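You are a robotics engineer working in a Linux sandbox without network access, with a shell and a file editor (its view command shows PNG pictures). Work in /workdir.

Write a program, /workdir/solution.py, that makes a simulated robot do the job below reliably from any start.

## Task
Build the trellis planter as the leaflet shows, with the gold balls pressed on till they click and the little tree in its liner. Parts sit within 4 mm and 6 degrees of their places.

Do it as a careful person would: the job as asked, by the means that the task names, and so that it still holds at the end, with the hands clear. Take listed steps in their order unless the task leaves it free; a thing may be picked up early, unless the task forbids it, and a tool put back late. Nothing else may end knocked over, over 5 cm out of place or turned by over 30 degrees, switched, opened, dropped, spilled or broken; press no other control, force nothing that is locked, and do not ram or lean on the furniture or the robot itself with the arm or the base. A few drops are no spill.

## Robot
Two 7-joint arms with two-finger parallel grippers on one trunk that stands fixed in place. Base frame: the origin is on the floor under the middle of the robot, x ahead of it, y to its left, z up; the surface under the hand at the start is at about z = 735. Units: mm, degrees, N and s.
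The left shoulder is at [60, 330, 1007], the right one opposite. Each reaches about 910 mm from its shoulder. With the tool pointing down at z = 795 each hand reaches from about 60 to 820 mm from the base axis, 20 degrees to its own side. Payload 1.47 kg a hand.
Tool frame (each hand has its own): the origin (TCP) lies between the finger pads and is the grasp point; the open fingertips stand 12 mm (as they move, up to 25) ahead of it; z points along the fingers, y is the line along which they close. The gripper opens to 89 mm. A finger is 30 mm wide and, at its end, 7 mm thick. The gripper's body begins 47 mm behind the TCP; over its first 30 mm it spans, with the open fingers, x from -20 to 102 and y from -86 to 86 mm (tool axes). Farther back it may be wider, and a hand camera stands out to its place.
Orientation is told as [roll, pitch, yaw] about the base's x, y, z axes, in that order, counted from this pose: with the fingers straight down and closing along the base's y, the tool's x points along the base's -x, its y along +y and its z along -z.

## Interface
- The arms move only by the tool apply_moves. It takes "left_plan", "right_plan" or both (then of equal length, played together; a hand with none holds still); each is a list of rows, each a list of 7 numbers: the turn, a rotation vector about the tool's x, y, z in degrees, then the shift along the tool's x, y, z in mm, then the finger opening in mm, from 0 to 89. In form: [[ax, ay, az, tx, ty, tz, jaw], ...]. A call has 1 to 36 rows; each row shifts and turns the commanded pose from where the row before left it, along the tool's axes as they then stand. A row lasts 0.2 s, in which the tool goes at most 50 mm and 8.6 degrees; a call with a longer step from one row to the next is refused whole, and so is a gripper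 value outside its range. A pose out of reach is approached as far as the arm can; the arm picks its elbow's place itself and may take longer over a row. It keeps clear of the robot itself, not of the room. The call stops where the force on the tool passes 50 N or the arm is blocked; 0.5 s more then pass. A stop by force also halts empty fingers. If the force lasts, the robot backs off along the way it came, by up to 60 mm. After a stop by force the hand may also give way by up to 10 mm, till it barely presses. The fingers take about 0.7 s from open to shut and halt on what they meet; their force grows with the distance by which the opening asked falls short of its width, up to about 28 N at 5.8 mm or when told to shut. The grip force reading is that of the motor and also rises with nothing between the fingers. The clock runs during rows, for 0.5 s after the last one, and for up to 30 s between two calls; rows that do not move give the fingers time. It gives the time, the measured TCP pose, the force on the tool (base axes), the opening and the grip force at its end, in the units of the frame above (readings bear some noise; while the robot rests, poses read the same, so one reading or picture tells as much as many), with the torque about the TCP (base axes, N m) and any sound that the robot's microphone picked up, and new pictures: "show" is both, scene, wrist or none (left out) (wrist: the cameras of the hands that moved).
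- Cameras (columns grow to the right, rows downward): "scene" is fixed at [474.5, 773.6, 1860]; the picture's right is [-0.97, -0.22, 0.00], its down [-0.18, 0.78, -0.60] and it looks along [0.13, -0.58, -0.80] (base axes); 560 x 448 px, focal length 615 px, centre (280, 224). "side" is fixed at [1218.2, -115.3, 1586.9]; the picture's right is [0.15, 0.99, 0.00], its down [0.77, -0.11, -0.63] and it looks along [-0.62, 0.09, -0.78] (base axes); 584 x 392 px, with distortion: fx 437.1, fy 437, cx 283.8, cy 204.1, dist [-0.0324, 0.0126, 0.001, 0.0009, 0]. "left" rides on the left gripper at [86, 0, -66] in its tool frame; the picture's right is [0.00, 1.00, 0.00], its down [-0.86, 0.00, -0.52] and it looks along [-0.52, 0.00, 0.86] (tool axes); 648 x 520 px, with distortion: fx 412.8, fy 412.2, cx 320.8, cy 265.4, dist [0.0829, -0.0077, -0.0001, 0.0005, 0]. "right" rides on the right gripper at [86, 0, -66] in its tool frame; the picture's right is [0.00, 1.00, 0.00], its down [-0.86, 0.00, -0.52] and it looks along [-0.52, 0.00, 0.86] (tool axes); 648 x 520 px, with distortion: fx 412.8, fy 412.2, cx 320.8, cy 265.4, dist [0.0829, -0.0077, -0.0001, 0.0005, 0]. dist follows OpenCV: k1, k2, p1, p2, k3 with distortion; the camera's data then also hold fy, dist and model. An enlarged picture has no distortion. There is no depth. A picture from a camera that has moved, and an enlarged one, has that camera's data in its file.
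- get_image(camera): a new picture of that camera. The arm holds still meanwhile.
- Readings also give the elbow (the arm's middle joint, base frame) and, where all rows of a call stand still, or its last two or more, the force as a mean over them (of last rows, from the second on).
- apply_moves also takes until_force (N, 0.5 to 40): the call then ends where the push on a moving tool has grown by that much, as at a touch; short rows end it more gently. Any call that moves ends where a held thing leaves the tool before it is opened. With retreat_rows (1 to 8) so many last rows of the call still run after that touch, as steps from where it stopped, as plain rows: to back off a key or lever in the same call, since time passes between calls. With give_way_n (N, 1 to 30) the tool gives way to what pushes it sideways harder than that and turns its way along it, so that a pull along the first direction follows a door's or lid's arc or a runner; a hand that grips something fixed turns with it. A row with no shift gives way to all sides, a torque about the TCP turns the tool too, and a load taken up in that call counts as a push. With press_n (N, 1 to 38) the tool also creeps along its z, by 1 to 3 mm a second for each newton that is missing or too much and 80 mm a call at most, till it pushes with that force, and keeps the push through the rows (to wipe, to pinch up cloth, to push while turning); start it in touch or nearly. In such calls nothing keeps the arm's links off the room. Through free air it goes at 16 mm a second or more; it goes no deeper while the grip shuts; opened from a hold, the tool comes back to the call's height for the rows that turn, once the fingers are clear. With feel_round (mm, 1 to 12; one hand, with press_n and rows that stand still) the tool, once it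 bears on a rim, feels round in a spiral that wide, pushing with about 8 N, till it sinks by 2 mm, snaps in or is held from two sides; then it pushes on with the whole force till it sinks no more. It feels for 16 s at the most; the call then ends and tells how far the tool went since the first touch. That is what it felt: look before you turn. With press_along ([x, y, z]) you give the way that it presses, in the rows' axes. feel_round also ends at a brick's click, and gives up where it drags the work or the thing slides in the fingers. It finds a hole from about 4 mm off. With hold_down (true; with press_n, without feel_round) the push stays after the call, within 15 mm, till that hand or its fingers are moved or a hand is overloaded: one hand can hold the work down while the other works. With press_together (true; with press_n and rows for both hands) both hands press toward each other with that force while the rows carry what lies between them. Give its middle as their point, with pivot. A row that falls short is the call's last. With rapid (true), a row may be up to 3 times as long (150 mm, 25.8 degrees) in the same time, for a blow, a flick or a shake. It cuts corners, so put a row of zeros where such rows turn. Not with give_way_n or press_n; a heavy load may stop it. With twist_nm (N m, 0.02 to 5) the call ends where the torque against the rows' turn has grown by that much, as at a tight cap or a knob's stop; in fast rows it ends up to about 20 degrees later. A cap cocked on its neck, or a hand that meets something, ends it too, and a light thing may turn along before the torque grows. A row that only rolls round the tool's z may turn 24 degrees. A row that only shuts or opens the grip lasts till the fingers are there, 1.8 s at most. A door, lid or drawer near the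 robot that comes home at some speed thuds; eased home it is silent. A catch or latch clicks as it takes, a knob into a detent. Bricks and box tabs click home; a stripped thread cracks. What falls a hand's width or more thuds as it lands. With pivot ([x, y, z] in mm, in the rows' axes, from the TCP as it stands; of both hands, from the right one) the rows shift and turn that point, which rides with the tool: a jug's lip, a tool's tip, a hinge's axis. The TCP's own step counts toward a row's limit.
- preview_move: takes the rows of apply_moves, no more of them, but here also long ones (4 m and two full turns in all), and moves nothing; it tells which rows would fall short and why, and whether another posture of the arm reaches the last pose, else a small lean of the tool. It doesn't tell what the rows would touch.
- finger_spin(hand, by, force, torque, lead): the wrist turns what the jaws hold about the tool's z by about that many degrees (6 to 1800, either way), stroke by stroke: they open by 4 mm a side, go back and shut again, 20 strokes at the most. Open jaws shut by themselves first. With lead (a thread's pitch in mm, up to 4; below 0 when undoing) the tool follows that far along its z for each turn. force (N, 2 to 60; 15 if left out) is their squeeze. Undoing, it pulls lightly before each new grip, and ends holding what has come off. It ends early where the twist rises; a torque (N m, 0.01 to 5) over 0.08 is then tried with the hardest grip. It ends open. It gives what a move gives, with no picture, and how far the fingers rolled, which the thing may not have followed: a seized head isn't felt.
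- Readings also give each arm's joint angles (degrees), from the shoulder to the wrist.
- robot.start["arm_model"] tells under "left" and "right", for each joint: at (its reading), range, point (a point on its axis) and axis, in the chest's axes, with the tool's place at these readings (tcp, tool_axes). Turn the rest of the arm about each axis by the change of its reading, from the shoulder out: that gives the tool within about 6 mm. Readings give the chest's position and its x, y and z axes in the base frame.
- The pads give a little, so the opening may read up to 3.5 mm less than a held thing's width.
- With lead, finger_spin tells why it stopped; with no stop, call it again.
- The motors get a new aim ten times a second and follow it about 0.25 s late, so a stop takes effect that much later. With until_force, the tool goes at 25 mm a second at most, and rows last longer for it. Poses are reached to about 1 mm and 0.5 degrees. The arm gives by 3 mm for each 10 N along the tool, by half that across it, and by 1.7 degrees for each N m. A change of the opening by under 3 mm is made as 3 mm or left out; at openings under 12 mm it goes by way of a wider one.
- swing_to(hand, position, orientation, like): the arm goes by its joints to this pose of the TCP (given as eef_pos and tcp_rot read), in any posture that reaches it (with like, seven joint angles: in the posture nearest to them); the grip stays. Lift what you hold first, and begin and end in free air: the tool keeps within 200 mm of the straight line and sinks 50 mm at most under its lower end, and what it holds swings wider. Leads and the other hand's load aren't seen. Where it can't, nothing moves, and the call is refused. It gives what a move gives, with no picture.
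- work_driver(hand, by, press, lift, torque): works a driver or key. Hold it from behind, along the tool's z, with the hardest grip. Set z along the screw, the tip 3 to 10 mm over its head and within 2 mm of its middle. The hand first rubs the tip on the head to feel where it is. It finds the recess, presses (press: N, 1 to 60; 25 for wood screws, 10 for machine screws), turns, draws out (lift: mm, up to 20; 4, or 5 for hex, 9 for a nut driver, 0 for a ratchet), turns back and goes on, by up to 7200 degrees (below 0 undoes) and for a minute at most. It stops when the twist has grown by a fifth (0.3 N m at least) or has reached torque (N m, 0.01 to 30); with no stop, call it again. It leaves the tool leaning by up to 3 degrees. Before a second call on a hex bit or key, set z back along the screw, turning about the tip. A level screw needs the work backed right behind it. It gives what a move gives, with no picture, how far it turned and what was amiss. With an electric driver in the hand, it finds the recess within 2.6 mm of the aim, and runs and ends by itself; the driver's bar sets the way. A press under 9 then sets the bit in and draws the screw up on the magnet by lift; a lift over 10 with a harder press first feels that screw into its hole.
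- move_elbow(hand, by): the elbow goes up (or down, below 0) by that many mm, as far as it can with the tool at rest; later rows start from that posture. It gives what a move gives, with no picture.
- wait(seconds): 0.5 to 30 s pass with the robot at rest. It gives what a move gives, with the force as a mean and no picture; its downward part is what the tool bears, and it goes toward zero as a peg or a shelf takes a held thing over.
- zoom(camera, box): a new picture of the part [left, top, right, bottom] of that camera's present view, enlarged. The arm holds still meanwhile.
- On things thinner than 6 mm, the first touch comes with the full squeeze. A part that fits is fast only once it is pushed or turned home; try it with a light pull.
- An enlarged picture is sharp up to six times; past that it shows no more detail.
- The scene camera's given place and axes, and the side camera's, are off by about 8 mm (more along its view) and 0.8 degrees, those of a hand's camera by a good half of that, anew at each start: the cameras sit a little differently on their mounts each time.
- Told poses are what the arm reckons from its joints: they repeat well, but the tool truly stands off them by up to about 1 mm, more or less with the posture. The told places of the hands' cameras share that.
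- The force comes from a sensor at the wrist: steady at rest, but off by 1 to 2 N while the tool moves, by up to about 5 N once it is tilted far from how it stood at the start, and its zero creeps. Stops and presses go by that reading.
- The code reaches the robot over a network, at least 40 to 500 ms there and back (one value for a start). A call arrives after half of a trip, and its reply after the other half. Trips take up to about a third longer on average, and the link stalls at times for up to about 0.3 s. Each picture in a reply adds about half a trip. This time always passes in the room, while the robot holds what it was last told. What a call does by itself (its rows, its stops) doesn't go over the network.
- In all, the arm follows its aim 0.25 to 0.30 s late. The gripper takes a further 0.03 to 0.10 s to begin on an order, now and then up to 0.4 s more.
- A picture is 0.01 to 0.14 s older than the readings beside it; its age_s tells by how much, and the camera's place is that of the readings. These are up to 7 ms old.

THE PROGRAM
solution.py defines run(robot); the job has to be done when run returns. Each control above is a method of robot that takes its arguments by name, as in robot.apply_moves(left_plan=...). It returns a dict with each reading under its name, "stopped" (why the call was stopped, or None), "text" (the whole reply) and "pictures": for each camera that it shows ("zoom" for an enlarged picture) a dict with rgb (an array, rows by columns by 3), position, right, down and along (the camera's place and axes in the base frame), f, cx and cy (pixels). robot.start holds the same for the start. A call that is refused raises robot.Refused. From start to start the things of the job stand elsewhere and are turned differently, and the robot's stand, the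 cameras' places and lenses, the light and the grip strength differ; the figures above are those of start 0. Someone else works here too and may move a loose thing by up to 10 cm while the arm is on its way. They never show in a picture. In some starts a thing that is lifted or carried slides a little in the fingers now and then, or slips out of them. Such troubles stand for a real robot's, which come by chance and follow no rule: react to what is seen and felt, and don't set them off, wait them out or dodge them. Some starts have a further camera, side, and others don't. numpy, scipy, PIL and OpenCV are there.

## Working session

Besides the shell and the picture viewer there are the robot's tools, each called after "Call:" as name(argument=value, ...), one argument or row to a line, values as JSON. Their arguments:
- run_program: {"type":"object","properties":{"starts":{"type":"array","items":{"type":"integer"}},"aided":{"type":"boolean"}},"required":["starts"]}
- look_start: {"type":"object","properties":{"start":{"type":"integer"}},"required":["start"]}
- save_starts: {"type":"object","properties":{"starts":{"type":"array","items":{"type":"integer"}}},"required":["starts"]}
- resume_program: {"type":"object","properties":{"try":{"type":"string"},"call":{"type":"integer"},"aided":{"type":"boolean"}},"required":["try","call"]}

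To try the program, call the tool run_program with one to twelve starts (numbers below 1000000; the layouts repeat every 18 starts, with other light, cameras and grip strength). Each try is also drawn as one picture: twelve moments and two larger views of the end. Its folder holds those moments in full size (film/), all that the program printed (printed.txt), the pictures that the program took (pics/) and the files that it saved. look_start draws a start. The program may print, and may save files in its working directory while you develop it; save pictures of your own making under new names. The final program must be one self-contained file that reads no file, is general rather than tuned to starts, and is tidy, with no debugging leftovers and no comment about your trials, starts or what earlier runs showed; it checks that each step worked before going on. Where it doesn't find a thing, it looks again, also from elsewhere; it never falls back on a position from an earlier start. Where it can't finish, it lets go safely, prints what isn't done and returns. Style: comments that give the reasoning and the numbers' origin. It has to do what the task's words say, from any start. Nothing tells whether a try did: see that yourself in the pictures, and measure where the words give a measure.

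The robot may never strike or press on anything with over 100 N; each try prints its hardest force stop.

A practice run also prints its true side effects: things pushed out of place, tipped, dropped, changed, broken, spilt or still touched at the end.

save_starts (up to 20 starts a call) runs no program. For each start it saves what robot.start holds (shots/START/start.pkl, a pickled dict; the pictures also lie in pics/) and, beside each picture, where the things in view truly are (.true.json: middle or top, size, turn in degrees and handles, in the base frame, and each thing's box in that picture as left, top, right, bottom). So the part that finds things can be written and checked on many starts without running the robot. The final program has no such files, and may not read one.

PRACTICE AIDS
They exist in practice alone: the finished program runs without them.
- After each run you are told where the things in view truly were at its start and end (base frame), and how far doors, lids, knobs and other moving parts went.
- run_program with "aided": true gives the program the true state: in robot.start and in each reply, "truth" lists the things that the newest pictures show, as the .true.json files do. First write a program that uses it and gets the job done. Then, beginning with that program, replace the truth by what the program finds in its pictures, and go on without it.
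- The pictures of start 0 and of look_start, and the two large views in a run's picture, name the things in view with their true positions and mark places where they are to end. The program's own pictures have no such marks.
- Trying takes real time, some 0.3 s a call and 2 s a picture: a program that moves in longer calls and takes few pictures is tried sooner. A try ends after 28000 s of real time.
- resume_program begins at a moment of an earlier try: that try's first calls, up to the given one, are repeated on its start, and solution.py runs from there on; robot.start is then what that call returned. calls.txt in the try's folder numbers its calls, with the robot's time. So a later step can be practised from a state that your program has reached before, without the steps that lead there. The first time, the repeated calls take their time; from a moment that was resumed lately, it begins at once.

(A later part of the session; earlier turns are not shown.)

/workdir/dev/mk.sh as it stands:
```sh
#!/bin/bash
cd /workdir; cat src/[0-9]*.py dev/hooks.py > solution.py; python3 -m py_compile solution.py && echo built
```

```bash
cd /workdir && cat src/40_plan.py
```

```text
# --------------------------------------------------------------------------
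# Keeping clear of things
# --------------------------------------------------------------------------

SLIDE = 18.0        # how far a part may slide down in the fingers unnoticed
HOVER = SLIDE + 6   # a carried part is looked at this far above where it first touches


class Bench:
    """What is known to stand on the table, and how to move among it."""

    def __init__(self):
        self.things = []
        self.base = None
        self.table = 735.0      # as told; measured once the board is found
        self.front = 0.0        # the x at which the table begins, likewise
        self.failed = []        # grips, as tool poses, with which a move did not work

    def add(self, kind, T):
        self.things.append(Thing(kind, T))
        return self.things[-1]

    def others(self, *skip):
        return [thing for thing in self.things if thing not in skip]

    def support(self, point):
        """The height of the flat surface under a point."""
        flats = self.all("board") + self.all("base")
        return max([self.table] + [flat.position[2] for flat in flats
                                   if flat.distance([*point[:2], flat.position[2] - 1]) < 0])

    def settled(self, kind, T):
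        """T, set onto its support if it is a ball's: that is too small for pictures to tell its height well."""
        lowest = min(T[:3, 3], middle_of(kind, T) - BALL_RADIUS * UP, key=lambda point: point[2])
        afloat = lowest[2] - self.support(lowest)
        return shifted(T, -afloat * UP) if kind == "ball" and abs(afloat) < 4.5 else T

    def occupied(self, kind, T, skip=None, overlap=5.5):
        """Whether the spheres of a part at this pose reach that far into the base or another part."""
        spheres = posed([T], part_spheres(kind))[0]
        return any((thing.distance(spheres[:, :3]) - spheres[:, 3]).min() < -overlap
                   for thing in self.others(skip) if thing.kind == "base" or thing.kind in SEATS)

    def doubled(self, kind, T):
        """Whether a part of this kind is known at this place already."""
        return any(length(middle_of(kind, T) - middle_of(kind, thing.pose)) < 15 for thing in self.all(kind))

    def all(self, kind):
        return [thing for thing in self.things if thing.kind == kind]

    def loose(self, kind):
        return [thing for thing in self.all(kind) if thing.seat is None]

    def built(self):
        return [thing for thing in self.things if thing.seat is not None]

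    def free_seats(self, kind):
        taken = [thing.seat[:3, 3] for thing in self.all(kind) if thing.seat is not None]
        return [seat for seat in SEATS[kind] if all(length(seat[:3, 3] - p) > 10 for p in taken)]

    def missing(self, kind):
        return (1 if kind == "base" else len(SEATS[kind])) - len(self.all(kind))

    @property
    def complete(self):
        return not any(map(self.missing, SEATS))

    def free_spots(self, thing, rest):
        """Poses for a thing that rests like this: where it is, then in roomy places on the board."""
        board, here = self.all("board")[0], middle_of(thing.kind, thing.pose)
        rest = shifted(rest, middle_of(thing.kind, rest) * [-1, -1, 0])
        spheres = posed([rest], part_spheres(thing.kind))[0]
        # The nearest strip is too close to the table's edge, and the farthest is hard to reach.
        grid = itertools.product(range(-95, 70, 30), range(-300, 301, 30))
        points = np.vstack([[*here[:2], self.support(here)],
                            carry(board.pose, [(x, y, 0) for x, y in grid])])
        room = np.min([(other.distance(points[:, None] + spheres[:, :3]) - spheres[:, 3]).min(1)
                       for other in self.others(thing, board)], 0)
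        merit = np.minimum(room, 50) - 0.1 * np.linalg.norm(points - here, axis=1)
        free = room > 12
        reach = (np.hypot(*spheres[:, :2].T) + spheres[:, 3]).max()
        level = len({self.support(point) for point in ring(here, reach, 12)}) == 1
        free[0], merit[0] = free[0] and level and thing.fallen, np.inf
        for _ in range(4):
            if free.any():
                spot = points[free][merit[free].argmax()]
                yield shifted(rest, spot)
                free &= np.linalg.norm(points - spot, axis=1) > 70

    def stopovers(self, thing):
        """Places to put a thing down and take it anew, in groups ever farther from upright."""
        kind = thing.kind
        if kind == "panel":     # held by a corner, it turns by a quarter from one slot to the next
            racks = sorted(self.all("panel rack"), key=lambda rack: length(rack.position))
            poses = [[shifted(tumbled(kind, rack.pose, turn), UP * (PANEL_HALF - PANEL_TOP / 2) * (turn % 180 > 0))
                      for rack in racks for turn in turns] for turns in ([0], [90, 270], [180])]
            return [[Place(T, RACK_TOP, 180) for T in group if not self.occupied(kind, T, thing, 0)]
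                    for group in poses]
        standing = [Place(T, 0, SAME_AFTER[kind]) for T in self.free_spots(thing, np.eye(4))
                    if kind != "post"]      # its foot is too small
        if kind not in LYING or not thing.fallen:
            return [standing]
        # It is laid down with the same side up, but pointing elsewhere; if need be, first just anyhow.
        roll = 90 - heading(thing.pose[2, :2])
        rest = LYING[kind] @ spin(roll - wrapped(roll, 90) if kind == "post" else roll)
        spots = [self.free_spots(thing, spin(yaw) @ rest) for yaw in (0, 180, 45, 135, 225, 315)]
        laid = [T for choice in itertools.zip_longest(*spots) for T in choice if T is not None]
        return [standing] + [[Place(T, 0, 360, anyhow=anyhow) for T in laid] for anyhow in (False, True)]

    def gaps(self, spheres, skip=None):
        """How far each sphere is from the nearest thing; exact up to 20 mm."""
        middles, radii = spheres[..., :3], spheres[..., 3]
        nearest = middles[..., 2] - self.table
        for thing in self.others(skip):
            offsets = middles - thing.position
            near = np.einsum("...i,...i", offsets, offsets) < (EXTENT[thing.kind] + radii + 20) ** 2
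            if near.any():
                nearest[near] = np.minimum(nearest[near], thing.distance(middles[near]))
        return nearest - radii

    def room(self, arm, poses, opening, skip=None):
        """The least gap round the hand at these poses. Fingers are known best: the rest counts 4 less."""
        fingers, hand = arm_spheres(arm, poses, opening)
        return min(self.gaps(fingers, skip).min(), self.gaps(hand, skip).min() - 4)

    def route(self, arm, goal, load=None):
        """Poses that lead to goal, rising only where something is in the way.

        load is the carried thing and its pose in the tool's frame. It is kept low, so that
        it would not fall far. An empty hand crosses at the height of the higher end.
        """
        start = arm.tool

        def gap(path):
            spheres = list(arm_spheres(arm, path, max(arm.jaw, arm.width)))
            if load:
                part = posed([T @ load[1] for T in path], part_spheres(load[0].kind))
                spheres += [part, part - [0, 0, SLIDE, 0]]
            return self.gaps(np.concatenate(spheres, axis=1), load and load[0]).min(1)

        at_ends = gap([start, goal]) - 1

        def lack(path, least=-np.inf):
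            """15 mm are wanted all along, except near the ends, where the work itself is closer."""
            away = [[length((T - end)[:2, 3]) + length(turn_between(T, end)) for end in (start, goal)]
                    for T in path]
            return np.minimum(15, (at_ends.clip(least, 8) + 0.2 * np.array(away)).min(1)) - gap(path)

        def raised(path, heights):
            return [arm.within_reach(shifted(T, UP * (z - T[2, 3]))) for T, z in zip(path, heights)]

        lowest = (min if load else max)(start[2, 3], goal[2, 3])
        if not self.complete:       # a part that was not found may stand anywhere
            lowest = max(lowest, self.table + (270 if load else 190))
        best, best_lack = None, np.inf
        straight = [start] + arm.sweep(start, goal)
        for back in (0, 80, 160):       # what is too tall to get over is passed on the near side
            bow = back * np.sin(np.linspace(0, np.pi, len(straight)))
            track = np.array([shifted(T, (-b, 0, 0)) for T, b in zip(straight, bow)])
            heights = np.full(len(track), lowest)
            low = np.arange(len(track))
            while len(low) and heights[low[0]] < self.table + 520:
                low = low[lack(raised(track[low], heights[low]), 3) > 0]
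                heights[low] += 15
            heights[[0, -1]] = np.maximum(heights[[0, -1]], [start[2, 3], goal[2, 3]])
            # Up once and down once, each a step ahead of need, since the lagging arm cuts corners.
            heights = ndimage.maximum_filter1d(np.minimum(
                np.maximum.accumulate(heights), np.maximum.accumulate(heights[::-1])[::-1]), 3)
            stations = raised(track, heights)
            stations = [start, stations[0], *stations, stations[-1], goal]
            path = [T for A, B in zip(stations, stations[1:]) for T in arm.sweep(A, B)]
            if lack(path).max() < best_lack:
                best, best_lack = path, lack(path).max()
            if best_lack < 2:
                break
        if best_lack > 8:
            raise Trouble("no clear way for the arm")
        return best


def arm_spheres(arm, poses, opening):
    """For each tool pose: the fingers' spheres, and those of hand and forearm."""
    fingers, hand = (posed(poses, spheres) for spheres in hand_spheres(opening))
    forearms = [beads(*arm.posture(T)[3:], 55, 6) for T in poses]
    return fingers, np.concatenate([hand, forearms], axis=1)


class Place:
    """A pose for a part. It is lowered in from entry mm, and may be turned in steps of period."""

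    def __init__(self, T, entry, period, is_seat=False, anyhow=False):
        self.pose, self.entry, self.period, self.is_seat = T, entry, period, is_seat
        self.anyhow = anyhow        # whether a makeshift grip will do to get the part here


def slant(T):
    """How far the fingers point away from straight down."""
    return np.degrees(np.arccos(min(max(-T[2, 2], -1), 1)))


class Plan:
    """Which arm takes which thing how, and to which place."""

    def __init__(self, arm, thing, grip, place):
        self.arm, self.thing, self.grip, self.place = arm, thing, grip, place
        self.held = inverse(grip.pose)      # the part in the tool's frame
        self.way_in = self.way_out = self.goal = None
        self.in_grooves = thing.kind == "panel" and place.is_seat
        first, last = slant(self.pick), slant(place.pose @ grip.pose)
        self.cost = grip.cost + (first / 35) ** 2 + (last / 35) ** 2 if first < 66 and last < 86 else np.inf

    @property
    def pick(self):
        return self.thing.pose @ self.grip.nudge @ inverse(self.held)

    @property
    def lifted(self):
        """The tool's pose once the part hangs free."""
        part = self.thing.pose @ self.grip.nudge
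        before, after = posed([self.thing.pose, part], part_spheres(self.thing.kind))[..., 2].min(1)
        return shifted(self.pick, (30 + max(before - after, 0)) * (UP if self.thing.fallen else part[:3, 2]))


class Planner:
    """Weighs the ways to move parts, for the bench as it now stands."""

    def __init__(self, bench, arms):
        self.bench, self.arms = bench, arms
        self.weighed = {}       # many plans share a tool pose

    def access(self, plan, T, opening, rise):
        """What it costs to work at T and up to rise above it, and the best way in or out.

        The way, straight up or back along the fingers, always lies in the plane of the pads.
        """
        arm, key = plan.arm, (plan.arm, plan.thing, opening, (T.round(2) + 0.0).tobytes())
        if key not in self.weighed:
            strain = max(arm.strain(T), arm.strain(shifted(T, UP * rise)))
            room, best = 0.5, None
            for way in (-T[:3, 2], unit(UP - T[2, 1] * T[:3, 1])):
                if strain < np.inf and room < 12:
                    poses = [shifted(T, UP * h) for h in np.linspace(0, rise, 2 + int(rise / 30))]
                    poses += [shifted(T, way * d) for d in (12, 25, 45, 70)]
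                    here = min(self.bench.room(arm, poses, opening, plan.thing), 12)
                    if here > room:
                        room, best = here, way
                if plan.thing.kind in ("liner", "tree") or slant(T) < 2:    # these may overhang it
                    break
            self.weighed[key] = (np.inf if best is None else strain + (12 - room) / 6), best
        return self.weighed[key]

    def choose_turn(self, plan):
        """Of the turns that the place allows, take the easiest. Returns its cost."""
        arm, place, grasp = plan.arm, plan.place, inverse(plan.held)
        # Round parts are counted from the grip, so that many plans share their tool poses.
        first = -heading((place.pose @ grasp)[:3, 1]) if place.period < 90 else 0
        least = np.inf
        for turn in range(0, 360, place.period):
            goal = turned(place.pose, UP * (first + turn), middle_of(plan.thing.kind, place.pose))
            cost, way = self.access(plan, goal @ grasp, plan.grip.release, place.entry + 10)
            if cost < least and plan.thing.fallen:      # the wrist must last through the righting
                between = arm.sweep(plan.lifted, shifted(goal @ grasp, UP * (place.entry + HOVER)))
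                cost += min(max(arm.strain(arm.within_reach(T)) for T in between[::3]), 12) / 2
            if cost < least:
                least, plan.goal, plan.way_out = cost, goal, way
        return least

    def open_grips(self, thing):
        """The grips for which the hand has room where the thing is."""
        key = thing, thing.pose.tobytes()
        if key not in self.weighed:
            grips = GRIPS[thing.kind](thing)
            hands = np.vstack([posed([thing.pose @ grip.nudge @ grip.pose], np.vstack(hand_spheres(grip.opening)))
                               for grip in grips])
            self.weighed[key] = list(itertools.compress(grips, self.bench.gaps(hands, thing).min(1) > 0.5))
        return self.weighed[key]

    def best_plan(self, thing, place):
        """The easiest way to bring a thing to a place, or None."""
        plans = [Plan(arm, thing, grip, place) for grip in self.open_grips(thing) for arm in self.arms
                 if grip.firm or place.anyhow]
        best, least = None, np.inf
        for plan in sorted(plans, key=lambda plan: plan.cost):
            if plan.cost < least:
                cost, plan.way_in = self.access(plan, plan.pick, plan.grip.opening, 20)
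                plan.cost += cost + 3 * sum(
                    length((T - plan.pick)[:3, 3]) + length(turn_between(T, plan.pick)) < 15
                    for T in self.bench.failed)
            if plan.cost < least:
                plan.cost += plan.arm.strain(plan.lifted) / 2 + self.choose_turn(plan)
            if plan.cost < least:
                best, least = plan, plan.cost
        return best

    def seat_plans(self, thing):
        """For each free seat, the plan that builds the thing in there, or None."""
        kind, base = thing.kind, self.bench.base
        # Fallen round parts are held by the very fingertips only, so they are first stood up.
        too_loose = kind in ("ball", "liner") and thing.fallen
        return [None if too_loose else
                self.best_plan(thing, Place(base.pose @ seat, ENTRY[kind], SAME_AFTER[kind], True))
                for seat in self.bench.free_seats(kind)]

    def stopover(self, thing, groups=3):
        """A plan that puts a thing where new grips or the other hand get it to a seat; or None."""
        for nearer, places in enumerate(self.bench.stopovers(thing)[:groups]):
            for plan in filter(None, (self.best_plan(thing, place) for place in places)):
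                before, thing.pose = thing.pose, plan.goal
                leads_on = any(self.seat_plans(thing)) or self.stopover(thing, nearer)
                thing.pose = before
                if leads_on:
                    return plan
        return None

    def supposing(self, gone, added=()):
        """A planner for the bench as it would be after a change."""
        bench = copy.copy(self.bench)
        bench.things = self.bench.others(*gone) + list(added)
        return Planner(bench, self.arms)

    def can_take(self, thing):
        return any(self.seat_plans(thing)) or self.stopover(thing)

    def making_room(self, thing):
        """A plan that puts a neighbour aside so that the thing can be taken; or None."""
        for other in sum(map(self.bench.loose, ("ball", "liner", "tree")), []):
            if other is not thing and other.distance(thing.position) < 200 and self.supposing([other]).can_take(thing):
                for plan in filter(None, (self.best_plan(other, place) for place in self.bench.stopovers(other)[0])):
                    if self.supposing([other], [Thing(other.kind, plan.goal)]).can_take(thing):
                        return plan
        return None

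    def next_plan(self, kind):
        """The next move for a kind of part: to a free seat, else to a stopover, else to make room."""
        things = self.bench.loose(kind)
        now = [self.seat_plans(thing) for thing in things]
        later = [plans if all(plans) or len(things) == 1 else self.supposing(things).seat_plans(thing)
                 for thing, plans in zip(things, now)]
        # Parts are paired with seats as a whole, so that none is left with a seat it can't reach,
        # not even once its fellows are out of the way.
        costs = [[a.cost if a else b.cost + 2 if b else 99 for a, b in zip(*rows)] for rows in zip(now, later)]
        plans = [now[i][j] for i, j in zip(*optimize.linear_sum_assignment(costs))]
        if not any(plans):
            plans = sum(now, [])
        if not any(plans):
            plans = [self.stopover(thing) for thing in things]
        if not any(plans):
            plans = [self.making_room(thing) for thing in things]
        if not any(plans):
            raise Trouble(f"neither hand can take a {kind} from where it is")
        return min(filter(None, plans), key=lambda plan: plan.cost)

    def pressing_pose(self, ball):
        """The arm, and its pose, that best sets the shut fingertips flat on top of a ball."""
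        options = []
        for arm, yaw, tilt in itertools.product(self.arms, range(0, 360, 15), range(-12, 13, 4)):
            T = tool_pose(middle_of("ball", ball.pose), yaw, tilt) @ pose((0, 0, -BALL_RADIUS - fingertip(0)))
            detour = length((T - arm.tool)[:3, 3]) / 300 + length(turn_between(T, arm.tool)) / 300
            options.append((arm.strain(shifted(T, 12 * UP)) + (tilt / 6) ** 2 + detour, arm, T))
        cost, arm, T = min(options, key=lambda option: option[0])
        if cost == np.inf:
            raise Trouble("neither hand reaches the top of a ball")
        return arm, T
```

```bash
cd /workdir/dev && (OMP_NUM_THREADS=1 python3 t7.py 0 1 2 3 4 5 6 7 8 > /tmp/a.txt 2>&1 & OMP_NUM_THREADS=1 python3 t7.py 9 10 11 12 13 14 15 16 17 > /tmp/b.txt 2>&1; wait); cat /tmp/a.txt /tmp/b.txt | cut -c1-420
```

```text
0: po r 0/0 7.6; po r 0/0 7.6; po r 0/0 7.6; po r 9/10 8.0; pa l 0/0 8.9; pa l 0/0 8.9; pa l 7/7 9.1; pa l 13/11 11.8n6; ri r 19/19 14.9n0; ba l 0/0 10.1; ba l 0/0 10.1; ba r 0/0 10.2; ba l 29/29 14.0; li r 0/0 14.1; tr r 9/10 5.8; cpu 14
1: po r 0/0 7.6; po l 9/10 7.8; po r 9/10 7.8; po l 9/10 8.9; pa l 0/0 8.9; pa l 0/0 8.9; pa l 3/4 9.0; pa l 6/4 10.9n6; ri l 17/17 14.0n0; ba l 0/0 10.1; ba l 0/0 10.1; ba l 0/0 10.1; ba l 9/10 11.4; li>spot[ 750. -180.] r 19/19 11.5; li r 0/0 15.2; tr l 19/20 6.3; cpu 17
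2: po r 0/0 7.6; po r 0/0 7.6; po r 0/0 7.6; po r 19/19 9.9; pa l 0/0 8.9; pa l 0/0 8.9; pa l 7/7 9.1; pa l 13/11 11.8n6; ri r 17/17 15.1n0; ba l 0/0 10.1; ba l 0/0 10.1; ba l 9/10 11.4; ba r 19/19 12.8; li r 0/0 14.1; tr r 9/10 5.8; cpu 17
3: po r 0/0 7.6; po r 0/0 7.6; po r 0/0 7.6; po r 9/10 8.0; pa l 0/0 8.9; pa l 0/0 8.9; pa l 7/7 9.1; pa l 13/11 11.8n6; ri r 19/19 14.9n0; ba l 0/0 10.1; ba l 0/0 10.1; ba l 0/0 10.5; ba r 9/10 11.8; li r 0/0 14.1; tr*>spot[ 714. -436.] r 32/59 13.4 d12; tr r 9/10 5.8; cpu 19
4: po r 0/0 7.6; po r 0/0 7.6; po r 0/0 7.6; po r 9/10 8.0; pa l 0/0 8.9; pa l 0/0 8.9; pa l 7/7 9.1; pa l 13/11 11.8n6; ri r 19/19 14.9n0; ba l 0/0 10.1; ba r 0/0 10.2; ba l 9/10 11.4; ba*>spot[527.4 453.3] l 19/58 18.4 d6; ba l 0/0 10.5; li>spot[ 750. -160.] r 29/29 12.3; li r 0/0 14.2; tr r 9/10 5.8; cpu 16
5: po l 0/0 7.6; po r 0/0 7.6; po r 9/10 7.8; po l 19/19 8.5; pa l 0/0 8.9; pa l 0/0 8.9; pa l 3/4 9.0; pa l 6/4 10.9n6; ri l 17/17 14.0n0; ba l 0/0 10.1; ba l 0/0 10.1; ba l 0/0 10.1; ba l 9/10 11.4; li>spot[750. -60.] r 19/19 11.9; li r 0/0 17.0; tr l 19/19 6.3; cpu 15
6: po r 0/0 7.6; po r 0/0 7.6; po r 0/0 7.6; po r 0/0 7.6; pa l 3/4 8.9; pa l 9/7 9.3n6; pa r 15/15 10.2; pa l 20/19 13.6n6; ri r 14/14 13.7n0; ba l 0/0 10.1; ba r 19/20 12.4; ba l 19/19 13.2; ba*>spot[638.1 322.6] l 19/59 18.1 d6; ba l 29/29 13.9; li r 0/0 14.1; tr r 19/19 6.3; cpu 18
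7: po r 0/0 7.6; po r 0/0 7.6; po r 0/0 7.6; po r 9/10 8.0; pa l 0/0 8.9; pa l 0/0 8.9; pa l 7/7 9.1; pa l 13/11 11.8n6; ri r 17/17 15.2n0; ba l 0/0 10.1; ba l 0/0 10.1; ba l 9/10 11.4; ba l 29/30 13.9; li r 0/0 14.1; tr r 9/10 5.8; cpu 14
8: po r 0/0 7.6; po r 0/0 7.6; po r 0/0 7.6; po r 9/10 7.8; pa l 0/0 8.9; pa l 0/0 8.9; pa l 11/11 9.9; pa l 16/15 12.7n6; ri r 17/17 14.2n0; ba l 0/0 10.3; ba l 0/0 12.4; ba l 9/10 14.1; ba*>spot[624.  401.5] l 19/58 18.1 d6; ba l 19/19 12.9; li r 0/0 14.1; tr r 9/10 5.8; cpu 16
9: po r 0/0 7.6; po r 0/0 7.6; po r 0/0 7.6; po r 9/10 8.0; pa l 0/0 8.9; pa l 0/0 8.9; pa l 7/7 9.1; pa l 13/11 11.8n6; ri l 19/19 15.4n0; ba l 0/0 10.1; ba l 0/0 11.1; ba l 9/10 11.4; ba l 19/19 13.5; li r 0/0 14.2; tr r 9/10 5.8; cpu 14
10: po r 0/0 7.6; po l 0/0 7.6; po r 9/10 7.8; po r 9/10 7.8; pa l 0/0 8.9; pa l 0/0 8.9; pa l 3/4 9.0; pa l 6/4 10.9n6; ri l 17/17 14.0n0; ba l 0/0 10.1; ba l 0/0 10.1; ba r 9/10 11.6; ba l 0/0 12.4; li r 0/0 15.2; tr r 19/19 6.9; cpu 14
11: po r 0/0 7.6; po r 0/0 7.6; po r 9/10 8.0; po r 29/29 10.1; pa l 0/0 8.9; pa l 0/0 8.9; pa l 7/7 9.1; pa l 13/11 11.8n6; ri r 19/19 14.9n0; ba l 0/0 10.1; ba l 0/0 10.1; ba l 9/10 11.4; ba l 29/29 14.1; li>spot[ 750. -250.] r 19/19 11.5; li r 0/0 14.1; tr r 9/10 5.8; cpu 16
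12: po l 0/0 7.6; po r 0/0 7.6; po r 9/10 7.8; po r 9/10 7.8; pa l 0/0 8.9; pa l 0/0 8.9; pa l 3/4 9.0; pa l 6/4 10.9n6; ri l 17/17 14.0n0; ba l 0/0 10.1; ba l 0/0 10.1; ba l 0/0 10.1; ba l 19/19 12.8; li r 0/0 16.3; tr r 19/19 6.3; cpu 12
13: po r 0/0 7.6; po r 0/0 7.6; po r 0/0 7.6; po r 19/19 8.5; pa l 0/0 8.9; pa l 0/0 8.9; pa l 7/7 9.1; pa l 13/11 11.8n6; ri r 19/19 14.9n0; ba l 0/0 10.1; ba l 0/0 10.1; ba l 0/0 10.5; ba*>spot[603.8 372.9] l 20/58 18.4 d6; ba l 9/10 12.5; li r 0/0 15.9; tr r 9/10 5.8; cpu 18
14: po r 0/0 7.6; po r 0/0 7.6; po r 0/0 7.6; po r 9/10 8.0; pa l 0/0 8.9; pa l 0/0 8.9; pa l 7/7 9.1; pa l 13/11 11.8n6; ri l 19/19 15.4n0; ba l 0/0 10.1; ba l 0/0 10.1; ba l 19/19 13.3; ba*>spot[623.6 446.2] l 19/58 18.1 d6; ba l 9/10 12.5; li r 0/0 14.1; tr r 9/10 5.8; cpu 14
15: po r 0/0 7.6; po r 0/0 7.6; po r 0/0 7.6; po r 9/10 7.8; pa l 0/0 8.9; pa l 0/0 8.9; pa l 11/11 9.9; pa l 16/15 12.7n6; ri r 14/14 14.4n0; ba r 0/0 10.1; ba l 0/0 10.1; ba r 0/0 12.4; ba*>spot[545.4 387.2] l 19/58 18.6 d6; ba l 0/0 11.4; li r 0/0 14.1; tr r 9/10 5.8; cpu 16
16: po r 0/0 7.6; po r 0/0 7.6; po r 9/10 7.8; po r 29/29 11.0; pa l 0/0 8.9; pa l 0/0 8.9; pa l 3/4 9.0; pa l 13/11 11.1n6; ri l 19/19 14.3n0; ba l 0/0 10.1; ba l 0/0 10.1; ba l 0/0 10.1; ba l 29/29 13.7; li>spot[ 750. -140.] r 19/19 11.5; li r 0/0 14.5; tr r 19/19 6.3; cpu 13
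17: po l 0/0 7.6; po r 0/0 7.6; po l 9/10 7.8; po r 9/10 7.8; pa l 0/0 8.9; pa l 0/0 8.9; pa l 3/4 9.0; pa l 6/4 10.9n6; ri l 17/17 14.0n0; ba l 0/0 10.1; ba l 0/0 10.1; ba l 0/0 10.1; ba l 29/29 13.7; li l 0/0 14.9; tr*>spot[ 714.  -337.5] r 28/59 13.2 d12; tr r 19/20 6.3; cpu 14
```

```bash
cd /workdir && bash dev/mk.sh
```

```text
built
```

Call:
run_program(
  starts=[68,49,60,65,67],
  aided=true,
)

```text
start 68: the program ran to its end; ended at 881 s after 518 calls; force stops 0; side effects: none; picture: runs/015_start68/film.png
truly, at the start (base frame, mm): grooved post middle [560.0, -182.0, 813.0], turned -90.0 degrees; grooved post middle [560.0, -234.0, 813.0], turned -90.0 degrees; grooved post middle [560.0, -286.0, 813.0], turned -90.0 degrees; grooved post middle [560.0, -338.0, 813.0], turned -90.0 degrees; trellis panel middle [625.0, 270.0, 794.0], turned -90.0 degrees; trellis panel middle [683.0, 270.0, 794.0], turned -90.0 degrees; trellis panel middle [741.0, 270.0, 794.0], turned -90.0 degrees; trellis panel middle [799.0, 270.0, 794.0], turned -90.0 degrees; planter rim middle [794.0, -10.0, 763.0], turned -90.0 degrees; zinc liner middle [734.0, -160.0, 805.0], turned -66.0 degrees; silk box tree middle [690.0, -342.0, 853.0], turned -178.0 degrees; ball finial middle [709.0, 154.0, 761.0], turned 87.0 degrees; ball finial middle [835.0, 227.0, 761.0], turned -70.0 degrees; ball finial middle [621.0, 442.0, 746.0], turned 148.0 degrees; ball finial middle [573.0, 347.0, 761.0], turned 108.0 degrees; planter base middle [615.0, -10.0, 756.0], turned -90.0 degrees
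truly, at the end (base frame, mm): grooved post middle [557.0, 48.0, 819.0], turned 0.0 degrees; grooved post middle [557.0, -68.0, 819.0], turned -90.0 degrees; grooved post middle [674.0, 48.0, 819.0], turned 180.0 degrees; grooved post middle [673.0, -68.0, 819.0], turned -90.0 degrees; trellis panel middle [616.0, 48.0, 816.0], turned 0.0 degrees; trellis panel middle [557.0, -11.0, 816.0], turned -90.0 degrees; trellis panel middle [616.0, -69.0, 816.0], turned 0.0 degrees; trellis panel middle [674.0, -10.0, 816.0], turned -90.0 degrees; planter rim middle [616.0, -10.0, 871.0], turned 180.0 degrees; zinc liner middle [615.0, -12.0, 827.0], turned -23.0 degrees; silk box tree middle [615.0, -10.0, 880.0], turned 106.0 degrees; ball finial middle [557.0, -68.0, 893.0], turned 27.0 degrees; ball finial middle [674.0, 48.0, 893.0], turned -101.0 degrees; ball finial middle [673.0, -68.0, 893.0], turned -169.0 degrees; ball finial middle [557.0, 48.0, 893.0], turned -58.0 degrees
The planter is built.

start 49: the program ran to its end; ended at 1040 s after 566 calls; force stops 0; side effects: tp ball0 on the floor; picture: runs/015_start49/film.png
truly, at the start (base frame, mm): grooved post middle [560.0, -182.0, 813.0], turned -90.0 degrees; grooved post middle [560.0, -234.0, 813.0], turned -90.0 degrees; grooved post middle [560.0, -286.0, 813.0], turned -90.0 degrees; grooved post middle [560.0, -338.0, 813.0], turned -90.0 degrees; trellis panel middle [625.0, 270.0, 794.0], turned -90.0 degrees; trellis panel middle [683.0, 270.0, 794.0], turned -90.0 degrees; trellis panel middle [741.0, 270.0, 794.0], turned -90.0 degrees; trellis panel middle [799.0, 270.0, 794.0], turned -90.0 degrees; planter rim middle [794.0, -10.0, 763.0], turned -90.0 degrees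; zinc liner middle [797.0, -269.0, 805.0], turned -52.0 degrees; silk box tree middle [652.0, -350.0, 853.0], turned -58.0 degrees; ball finial middle [524.0, 341.0, 761.0], turned 150.0 degrees; ball finial middle [604.0, 368.0, 746.0], turned -178.0 degrees; ball finial middle [598.0, 182.0, 761.0], turned 36.0 degrees; ball finial middle [663.0, 168.0, 761.0], turned -89.0 degrees; planter base middle [615.0, -10.0, 756.0], turned -90.0 degrees
truly, at the end (base frame, mm): grooved post middle [557.0, 48.0, 819.0], turned 0.0 degrees; grooved post middle [557.0, -68.0, 819.0], turned -90.0 degrees; grooved post middle [673.0, -68.0, 819.0], turned -90.0 degrees; grooved post middle [673.0, 48.0, 819.0], turned 0.0 degrees; trellis panel middle [616.0, 48.0, 816.0], turned 0.0 degrees; trellis panel middle [558.0, -10.0, 816.0], turned -90.0 degrees; trellis panel middle [616.0, -69.0, 816.0], turned 0.0 degrees; trellis panel middle [674.0, -11.0, 816.0], turned -90.0 degrees; planter rim middle [615.0, -11.0, 872.0], turned 0.0 degrees; zinc liner middle [797.0, -269.0, 805.0], turned -52.0 degrees; silk box tree middle [652.0, -350.0, 853.0], turned -58.0 degrees; ball finial middle [106.0, 387.0, 16.0], turned -54.0 degrees; ball finial middle [674.0, 48.0, 893.0], turned 13.0 degrees; ball finial middle [557.0, -68.0, 893.0], turned -53.0 degrees; ball finial middle [557.0, 48.0, 893.0], turned 44.0 degrees
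   at call 329
Looking again, as the fingers read 11.2 mm, which is no ball.
Stopping, as no loose ball is to be seen from anywhere.
Not done: 1 x ball not built in, 1 x liner not built in, 1 x tree not built in.

start 60: the program ran to its end; ended at 1036 s after 529 calls; force stops 0; side effects: none; picture: runs/015_start60/film.png
truly, at the start (base frame, mm): grooved post middle [560.0, -282.0, 813.0], turned -90.0 degrees; grooved post middle [560.0, -334.0, 813.0], turned -90.0 degrees; grooved post middle [560.0, -386.0, 813.0], turned -90.0 degrees; grooved post middle [560.0, -438.0, 813.0], turned -90.0 degrees; trellis panel middle [625.0, 170.0, 794.0], turned -90.0 degrees; trellis panel middle [683.0, 170.0, 794.0], turned -90.0 degrees; trellis panel middle [741.0, 170.0, 794.0], turned -90.0 degrees; trellis panel middle [799.0, 170.0, 794.0], turned -90.0 degrees; planter rim middle [794.0, -110.0, 763.0], turned -90.0 degrees; zinc liner middle [697.0, -266.0, 805.0], turned 2.0 degrees; silk box tree middle [779.0, -430.0, 853.0], turned -170.0 degrees; ball finial middle [682.0, 51.0, 761.0], turned 80.0 degrees; ball finial middle [636.0, 327.0, 746.0], turned 25.0 degrees; ball finial middle [771.0, 9.0, 761.0], turned 158.0 degrees; ball finial middle [601.0, 1.0, 761.0], turned -132.0 degrees; serviette middle [731.0, 697.0, 751.0], its own corners [[751.0, 772.0, 736.0], [805.0, 651.0, 736.0], [763.0, 596.0, 736.0], [659.0, 744.0, 736.0]], 25% lying open
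truly, at the end (base frame, mm): grooved post middle [557.0, -52.0, 819.0], turned -90.0 degrees; grooved post middle [673.0, -168.0, 819.0], turned -90.0 degrees; grooved post middle [557.0, -168.0, 819.0], turned -90.0 degrees; grooved post middle [673.0, -52.0, 819.0], turned -90.0 degrees; trellis panel middle [674.0, -110.0, 816.0], turned -90.0 degrees; trellis panel middle [557.0, -110.0, 816.0], turned -90.0 degrees; trellis panel middle [616.0, -52.0, 816.0], turned -180.0 degrees; trellis panel middle [616.0, -169.0, 816.0], turned 0.0 degrees; planter rim middle [616.0, -111.0, 871.0], turned -90.0 degrees; zinc liner middle [614.0, -110.0, 827.0], turned 152.0 degrees; silk box tree middle [614.0, -111.0, 880.0], turned -35.0 degrees; ball finial middle [557.0, -52.0, 893.0], turned -70.0 degrees; ball finial middle [673.0, -168.0, 893.0], turned -39.0 degrees; ball finial middle [557.0, -168.0, 893.0], turned 128.0 degrees; ball finial middle [673.0, -52.0, 893.0], turned -103.0 degrees
The planter is built.

start 65: the program ran to its end; ended at 1185 s after 621 calls; force stops 0; side effects: none; picture: runs/015_start65/film.png
truly, at the start (base frame, mm): grooved post middle [560.0, -182.0, 813.0], turned -90.0 degrees; grooved post middle [560.0, -234.0, 813.0], turned -90.0 degrees; grooved post middle [560.0, -286.0, 813.0], turned -90.0 degrees; grooved post middle [560.0, -338.0, 813.0], turned -90.0 degrees; trellis panel middle [625.0, 270.0, 794.0], turned -90.0 degrees; trellis panel middle [683.0, 270.0, 794.0], turned -90.0 degrees; trellis panel middle [741.0, 270.0, 794.0], turned -90.0 degrees; trellis panel middle [799.0, 270.0, 794.0], turned -90.0 degrees; planter rim middle [794.0, -10.0, 763.0], turned -90.0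 degrees; zinc liner middle [801.0, -266.0, 805.0], turned 41.0 degrees; silk box tree middle [644.0, -338.0, 853.0], turned 16.0 degrees; ball finial middle [544.0, 341.0, 761.0], turned -57.0 degrees; ball finial middle [618.0, 190.0, 761.0], turned -25.0 degrees; ball finial middle [594.0, 94.0, 761.0], turned -108.0 degrees; ball finial middle [743.0, 140.0, 761.0], turned -130.0 degrees; planter base middle [615.0, -10.0, 756.0], turned -90.0 degrees
truly, at the end (base frame, mm): grooved post middle [557.0, 48.0, 819.0], turned 0.0 degrees; grooved post middle [673.0, 48.0, 819.0], turned -180.0 degrees; grooved post middle [673.0, -68.0, 819.0], turned -90.0 degrees; grooved post middle [557.0, -68.0, 819.0], turned -90.0 degrees; trellis panel middle [557.0, -10.0, 816.0], turned -90.0 degrees; trellis panel middle [616.0, 48.0, 816.0], turned 0.0 degrees; trellis panel middle [616.0, -68.0, 816.0], turned 0.0 degrees; trellis panel middle [674.0, -10.0, 816.0], turned -90.0 degrees; planter rim middle [616.0, -10.0, 871.0], turned 0.0 degrees; zinc liner middle [614.0, -10.0, 827.0], turned -19.0 degrees; silk box tree middle [614.0, -10.0, 880.0], turned -59.0 degrees; ball finial middle [557.0, 48.0, 893.0], turned -149.0 degrees; ball finial middle [557.0, -68.0, 893.0], turned 5.0 degrees; ball finial middle [673.0, -68.0, 893.0], turned -108.0 degrees; ball finial middle [673.0, 48.0, 893.0], turned 63.0 degrees
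   at call 385
Looking again, as the fingers read 0.0 mm, which is no ball.
The planter is built.

start 67: the program ran to its end; ended at 1180 s after 575 calls; force stops 0; side effects: none; picture: runs/015_start67/film.png
truly, at the start (base frame, mm): grooved post middle [560.0, -182.0, 813.0], turned -90.0 degrees; grooved post middle [560.0, -234.0, 813.0], turned -90.0 degrees; grooved post middle [560.0, -286.0, 813.0], turned -90.0 degrees; grooved post middle [560.0, -338.0, 813.0], turned -90.0 degrees; trellis panel middle [625.0, 270.0, 794.0], turned -90.0 degrees; trellis panel middle [683.0, 270.0, 794.0], turned -90.0 degrees; trellis panel middle [741.0, 270.0, 794.0], turned -90.0 degrees; trellis panel middle [799.0, 270.0, 794.0], turned -90.0 degrees; planter rim middle [794.0, -10.0, 763.0], turned -90.0 degrees; zinc liner middle [797.0, -269.0, 805.0], turned -52.0 degrees; silk box tree middle [652.0, -350.0, 853.0], turned -58.0 degrees; ball finial middle [524.0, 341.0, 761.0], turned 150.0 degrees; ball finial middle [604.0, 368.0, 746.0], turned -178.0 degrees; ball finial middle [598.0, 182.0, 761.0], turned 36.0 degrees; ball finial middle [663.0, 168.0, 761.0], turned -89.0 degrees; planter base middle [615.0, -10.0, 756.0], turned -90.0 degrees
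truly, at the end (base frame, mm): grooved post middle [674.0, -68.0, 819.0], turned -90.0 degrees; grooved post middle [557.0, -68.0, 819.0], turned -90.0 degrees; grooved post middle [558.0, 48.0, 819.0], turned 0.0 degrees; grooved post middle [674.0, 48.0, 819.0], turned 0.0 degrees; trellis panel middle [558.0, -10.0, 816.0], turned -90.0 degrees; trellis panel middle [616.0, 48.0, 816.0], turned 0.0 degrees; trellis panel middle [616.0, -69.0, 816.0], turned 0.0 degrees; trellis panel middle [674.0, -10.0, 816.0], turned -89.0 degrees; planter rim middle [616.0, -10.0, 871.0], turned -90.0 degrees; zinc liner middle [616.0, -9.0, 827.0], turned -7.0 degrees; silk box tree middle [616.0, -10.0, 880.0], turned -118.0 degrees; ball finial middle [557.0, 48.0, 893.0], turned -136.0 degrees; ball finial middle [674.0, -68.0, 893.0], turned -89.0 degrees; ball finial middle [557.0, -68.0, 893.0], turned -25.0 degrees; ball finial middle [674.0, 48.0, 893.0], turned -117.0 degrees
The planter is built.
```

```bash
cd /workdir && cp dev/solution_v014.py solution.py; grep -n "PLAN\|TROUBLE" runs/015_start49/log.txt | tail -12 | cut -c1-220; echo; awk '/TROUBLE/{print NR; exit}' runs/015_start49/log.txt > /tmp/n; n=$(cat /tmp/n); sed -n "$((n-32)),$((n+6))p" runs/015_start49/log.txt | grep -v NEAR | cut -c1-230; echo ------; n=$(awk '/TROUBLE/{print NR; exit}' runs/015_start65/log.txt); sed -n "$((n-24)),$((n+3))p" runs/015_start65/log.txt | grep -v NEAR | cut -c1-230; grep -n "HAVE ball\|PLAN ball" runs/015_start65/log.txt | cut -c1-200
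```

```text
180:PLAN post right [ 560.8 -339.4  744.7] tilt 0 -> [672.9  47.9 750.1] seat slant 20/20 d17 cost 8.9 nudge 0
210:PLAN panel left [682.4 269.7 744.2] tilt 0 -> [557.  -10.3 766.1] seat slant 0/0 d17 cost 8.9 nudge 0
244:PLAN panel left [624.9 269.9 744.3] tilt 0 -> [614.9  47.8 766.1] seat slant 0/0 d17 cost 7.6 nudge 0
274:PLAN panel left [740.4 269.5 744. ] tilt 1 -> [615.1 -68.2 766.1] seat slant 8/8 d17 cost 9.3 nudge 0
302:PLAN panel left [798.5 269.5 743.8] tilt 1 -> [673.  -10.1 766.1] seat slant 13/12 d17 cost 11.8 nudge 6
328:PLAN rim right [793.8  -9.8 758.8] tilt 0 -> [615.  -10.2 866.1] seat slant 20/20 d11 cost 14.9 nudge 0
361:PLAN ball left [523.8 340.8 744.1] tilt 0 -> [556.9  47.7 875.1] seat slant 0/0 d18 cost 10.0 nudge 0
376:TROUBLE 329 the fingers read 11.2 mm, which is no ball
461:PLAN ball left [663.1 167.6 744.1] tilt 0 -> [556.9  47.7 875.1] seat slant 0/0 d18 cost 10.1 nudge 0
489:PLAN ball left [597.9 181.7 744.1] tilt 0 -> [557.1 -68.3 875.1] seat slant 0/0 d18 cost 10.1 nudge 0
515:PLAN ball left [604.7 350.2 741.7] tilt 78 -> [604.6 370.8 734.1] STOP tilt 0 slant 20/58 d6 cost 18.0 nudge 0
535:PLAN ball left [604.8 370.4 734.1] tilt 0 -> [672.9  47.9 875.1] seat slant 0/0 d18 cost 10.5 nudge 0

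295 ap r 550 23  [676.3 -14.9 928.0] [0.0 20.2 -90.3] F [0.6 -1.4 -1.2] w 22.7 28.0 q [3 45 31 68 -3 63 -65]  
  watch q 0.92 n 64 [ 0.3 -0.9  0.6]
  GAUGE rim q 0.96 n 460 [-0.8  0.3 -5.6  0.4  1.7  0. ] vs [ 0.2  0.1 -0.6] tilt 2.0/2
300 ap r 555 7  [675.5 -15.5 934.1] [-0.3 18.2 -89.9] F [0.6 -1.2 -1.0] w 22.7 28.3 q [4 45 30 65 -4 66 -64]  
  watch q 0.89 n 64 [ 0.5 -1.2  0.4]
  GAUGE rim q 0.97 n 456 [ 0.1  0.   0.3 -0.  -0.1 -0. ] vs [ 0.3  0.2 -1.1] tilt 0.1/0
305 ap r 560 7 until=4 [674.8 -14.2 918.0] [-0.3 18.2 -89.9] F [1.1 -1.1 -1.2] w 22.7 28.0 q [4 46 30 67 -4 64 -64]  
306 ap r 562 4 until=4 [675.4 -15.6 913.3] [-0.8 18.2 -90.1] F [0.4 -1.3 -1.7] w 22.7 27.9 q [4 46 30 67 -4 64 -64]  
307 ap r 565 11 until=4 [675.7 -15.1 902.2] [-0.1 18.7 -90.3] F [0.8 -1.4 -1.2] w 22.7 27.7 q [4 46 30 70 -4 61 -64]  
  ENTERED True 12.2
308 ap r 566 4 until=5 [675.3 -14.8 897.0] [-0.6 18.2 -90.0] F [0.8 -1.4 -1.3] w 22.7 28.2 q [4 47 29 69 -5 61 -64]  
309 ap r 568 11 until=4 [675.8 -14.5 890.3] [-0.6 18.3 -90.0] F [0.9 -0.8 -0.1] w 22.7 27.6 q [4 47 29 69 -5 60 -65] stopped in row 9 (right hand): TOUCH 
  LOWERED True 0.8
310 ap r 570 1  [674.5 -14.7 890.1] [-0.6 18.3 -90.0] F [1.0 -1.1 -0.5] w 32.0 0.1 q [4 47 29 70 -5 60 -65]  
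311 ap r 572 9  [674.7 -39.1 956.0] [-0.6 18.3 -89.9] F [0.7 -1.2 -0.6] w 32.0 0.1 q [2 43 30 66 -3 68 -66]  
  watch q 0.91 n 64 [ 0.3 -0.7  0.6]
  INSPECT rim q 0.92 n 702 [0.2 0.3 0.  0.1 0.1 0.1] vs [-0.2  0.1 -0.3] tilt 0.1/0
PLAN ball left [523.8 340.8 744.1] tilt 0 -> [556.9  47.7 875.1] seat slant 0/0 d18 cost 10.0 nudge 0
316 ap r 586 36  [380.1 -324.7 1088.7] [0.2 -35.1 52.7] F [0.5 -2.0 -1.4] w 32.0 0.0 q [-34 -44 7 141 40 80 93]  
317 ap r 587 4  [380.5 -324.6 1088.9] [0.1 -35.0 52.9] F [0.6 -2.0 -1.2] w 32.0 0.1 q [-34 -44 7 141 40 80 93]  
318 ap r 589 1  [380.5 -324.6 1088.9] [0.1 -35.0 52.9] F [0.6 -2.0 -1.2] w 88.8 0.0 q [-34 -44 7 141 40 80 93]  
319 sw l 592 0  [560.3 399.7 1087.2] [-0.1 0.1 179.9] F [0.1 0.4 0.1] w 88.3 0.1 q [-8 5 0 91 0 84 -8]  
320 ap l 598 23  [524.2 341.4 841.5] [0.2 0.0 150.2] F [-0.5 0.2 0.3] w 37.6 0.1 q [-4 9 3 128 0 43 -31]  
  PRE ball q 0.65 n 69 [ 0.1  0.2 -0.   0.   0.  -0. ] vs [-0.1  0.1 -0.4] tilt 0.3/0
325 ap l 602 3  [524.4 341.3 819.7] [0.6 0.3 149.7] F [-0.1 0.3 0.3] w 37.6 0.1 q [-4 12 3 129 0 39 -32]  
326 ap l 605 12 until=6 [523.6 340.8 771.6] [0.2 0.0 150.2] F [-0.1 0.2 0.1] w 37.6 0.1 q [-4 18 2 130 -1 32 -30]  
327 ap l 606 1  [523.6 340.8 771.6] [0.2 0.0 150.2] F [-0.1 0.3 0.1] w 23.7 28.4 q [-4 18 2 130 -1 32 -30]  
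328 ap l 608 7  [523.9 341.1 801.3] [0.2 0.0 150.2] F [0.0 0.0 0.1] w 23.7 28.1 q [-4 14 2 129 -1 36 -31]  
329 ap l 613 25  [556.8 48.3 938.6] [-0.1 -0.1 -90.3] F [-0.1 -0.1 0.2] w 11.2 25.6 q [32 21 -3 95 2 65 118]  
TROUBLE 329 the fingers read 11.2 mm, which is no ball
330 ap l 614 1  [556.8 48.3 938.7] [-0.1 -0.1 -90.3] F [0.0 0.1 0.3] w 21.1 0.7 q [32 21 -3 95 2 65 118]  
331 ap l 616 6  [556.5 48.3 978.4] [-0.1 -0.1 -90.3] F [0.0 -0.2 0.0] w 21.1 0.1 q [32 19 -3 90 1 71 118]  
332 ap l 621 20  [380.3 301.4 1091.2] [0.1 -34.9 -53.3] F [0.3 -0.2 0.3] w 21.1 0.1 q [18 -52 -22 145 11 63 123]  
333 ap l 622 1  [380.3 301.5 1091.1] [0.1 -34.9 -53.2] F [0.3 -0.1 0.4] w 88.8 0.1 q [18 -52 -23 145 11 63 123]  thud, thud, thud
334 sw l 626 0  [560.5 400.0 1087.4] [0.1 0.0 -180.0] F [-0.1 -0.1 0.0] w 88.8 0.0 q [-2 6 -6 90 1 84 -8]  
335 ap l 628 9  [533.3 539.6 1071.7] [0.1 46.5 -179.8] F [-0.8 0.7 0.0] w 88.8 0.1 q [-2 -19 -24 136 32 23 -53]  
------
  watch q 0.98 n 65 [-0.7 -0.1  0.4]
  GAUGE ball q 0.87 n 92 [ 0.4 -0.  -0.  -0.4  1.4 -0. ] vs [-0.5  0.1 -0.5] tilt 1.3/1
364 ap l 698 6 until=4 [557.5 -69.0 921.7] [0.5 -1.4 89.9] F [-0.4 -0.1 0.6] w 23.5 28.3 q [26 39 20 72 -14 73 -44]  
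365 ap l 700 4 until=4 [557.2 -69.4 916.6] [0.5 -1.3 90.4] F [-0.2 0.1 0.7] w 23.1 28.0 q [26 39 20 73 -14 72 -43]  
366 ap l 702 11 until=4 [557.0 -68.2 907.0] [0.5 -1.4 89.9] F [-0.3 0.0 0.6] w 23.1 27.4 q [25 39 20 74 -14 71 -44]  
  ENTERED True 4.2
367 ap l 704 9 until=4 [557.4 -68.8 904.9] [0.3 -1.1 90.0] F [-0.4 -0.1 1.5] w 23.1 28.0 q [25 39 20 74 -14 70 -44] stopped in row 6 (left hand): TOUCH 
  LOWERED True 2.1
368 ap l 706 1  [557.3 -68.8 904.9] [0.3 -1.1 90.0] F [-0.3 0.1 0.9] w 32.3 0.0 q [25 39 20 74 -14 70 -44]  
369 ap l 708 9  [556.4 -68.8 974.4] [0.2 -1.5 90.0] F [0.1 0.0 0.2] w 32.3 0.1 q [27 37 20 65 -13 81 -44]  
  watch q 0.98 n 65 [-0.4  0.3  0.1]
  INSPECT ball q 0.95 n 137 [ 0.1 -0.2  2.1 -0.3  0.2 -0. ] vs [-0.2 -0.5  0.2] tilt 0.4/0
374 ap l 713 1  [556.4 -68.8 974.3] [0.2 -1.5 90.0] F [0.2 0.1 0.4] w 0.0 22.5 q [27 37 20 65 -13 81 -44]  
375 ap l 715 7  [557.0 -68.6 945.1] [0.0 0.0 90.0] F [-0.5 -0.3 0.7] w 0.0 22.5 q [25 36 21 72 -13 74 -45]  
376 ap l 719 28 until=25 [560.0 -72.2 933.9] [-1.2 0.9 90.1] F [-0.7 0.1 2.1] w 0.0 23.0 q [25 36 21 74 -13 70 -44] stopped in row 19 (left hand): TOUCH snap
  PRESS snap [ 2.8 -3.9  1.3]
377 ap l 721 4  [557.8 -68.1 943.7] [-0.2 0.0 90.1] F [-0.6 -0.3 0.1] w 0.0 22.9 q [25 36 21 72 -13 74 -44]  
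PLAN ball left [742.2 140.  744.6] tilt 0 -> [672.4  47.8 875.6] seat slant 10/10 d16 cost 11.4 nudge 0
378 ap l 727 20  [736.8 149.2 842.6] [0.1 9.3 119.9] F [-0.3 -0.2 0.4] w 38.1 0.0 q [5 50 13 67 -4 58 -45]  
  PRE ball q 0.83 n 59 [ 0.2 -0.3 -0.1 -0.  -0.   0. ] vs [-0.5 -0.5  0. ] tilt 0.4/0
383 ap l 731 3  [738.5 145.6 820.2] [-0.1 9.9 120.3] F [-0.4 -0.4 0.7] w 38.1 0.0 q [5 52 13 68 -4 54 -45]  
384 ap l 734 12 until=6 [744.5 140.1 774.7] [-0.2 9.7 120.0] F [-0.1 -0.3 0.4] w 38.1 0.1 q [6 57 12 65 -4 51 -45]  
385 ap l 736 1  [744.4 140.1 774.7] [-0.2 9.7 120.0] F [-0.1 -0.3 0.3] w 0.0 22.7 q [6 57 12 65 -4 51 -45]  
TROUBLE 385 the fingers read 0.0 mm, which is no ball
386 ap l 737 1  [744.4 140.1 774.7] [-0.2 9.7 120.0] F [0.0 -0.4 0.3] w 12.9 0.1 q [6 57 12 65 -4 51 -45]  
387 ap l 739 6  [740.4 145.3 814.2] [-0.2 9.7 120.0] F [-0.1 -0.2 0.8] w 12.9 0.1 q [5 53 13 67 -4 54 -45]  
388 ap l 747 36  [392.5 299.2 1090.2] [4.6 -33.7 -61.9] F [-0.3 0.1 0.1] w 12.9 0.0 q [-16 -43 1 141 34 72 96]  
81:  HAVE ball [742.2 140.  744.6] vs [-0.7 -0.1  0.1] tilt 0.4/0
82:  HAVE ball [593.2  93.7 744.6] vs [-0.8 -0.3  0.1] tilt 0.0/0
83:  HAVE ball [617.  189.7 744.6] vs [-0.9 -0.2  0.1] tilt 0.4/0
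84:  HAVE ball [543.2 340.7 744.6] vs [-0.9 -0.2  0.1] tilt 0.4/0
367:PLAN ball left [543.2 340.7 744.6] tilt 0 -> [556.4  47.7 875.6] seat slant 0/0 d18 cost 10.1 nudge 0
399:PLAN ball left [617.  189.7 744.6] tilt 0 -> [556.6 -68.3 875.6] seat slant 0/0 d18 cost 10.1 nudge 0
426:PLAN ball left [742.2 140.  744.6] tilt 0 -> [672.4  47.8 875.6] seat slant 10/10 d16 cost 11.4 nudge 0
470:  HAVE ball [593.7  93.3 744.6] vs [-0.3 -0.6  0.1] tilt 0.2/0
471:  HAVE ball [767.4 191.2 752.6] vs [ 0.2 -0.7 -0.3] tilt 79.1/79
472:PLAN ball left [593.7  93.3 744.6] tilt 0 -> [672.6 -68.2 875.6] seat slant 30/30 d14 cost 13.9 nudge 0
503:PLAN ball left [767.4 191.2 752.6] tilt 79 -> [749.  118.3 752.6] STOP tilt 79 slant 20/20 d8 cost 18.3 nudge 0
528:PLAN ball left [745.8 118.8 752.7] tilt 79 -> [749.3 139.1 744.6] STOP tilt 0 slant 40/41 d4 cost 20.0 nudge 0
546:PLAN ball left [749.8 137.4 744.6] tilt 0 -> [672.4  47.8 875.6] seat slant 10/10 d16 cost 11.4 nudge 0
```

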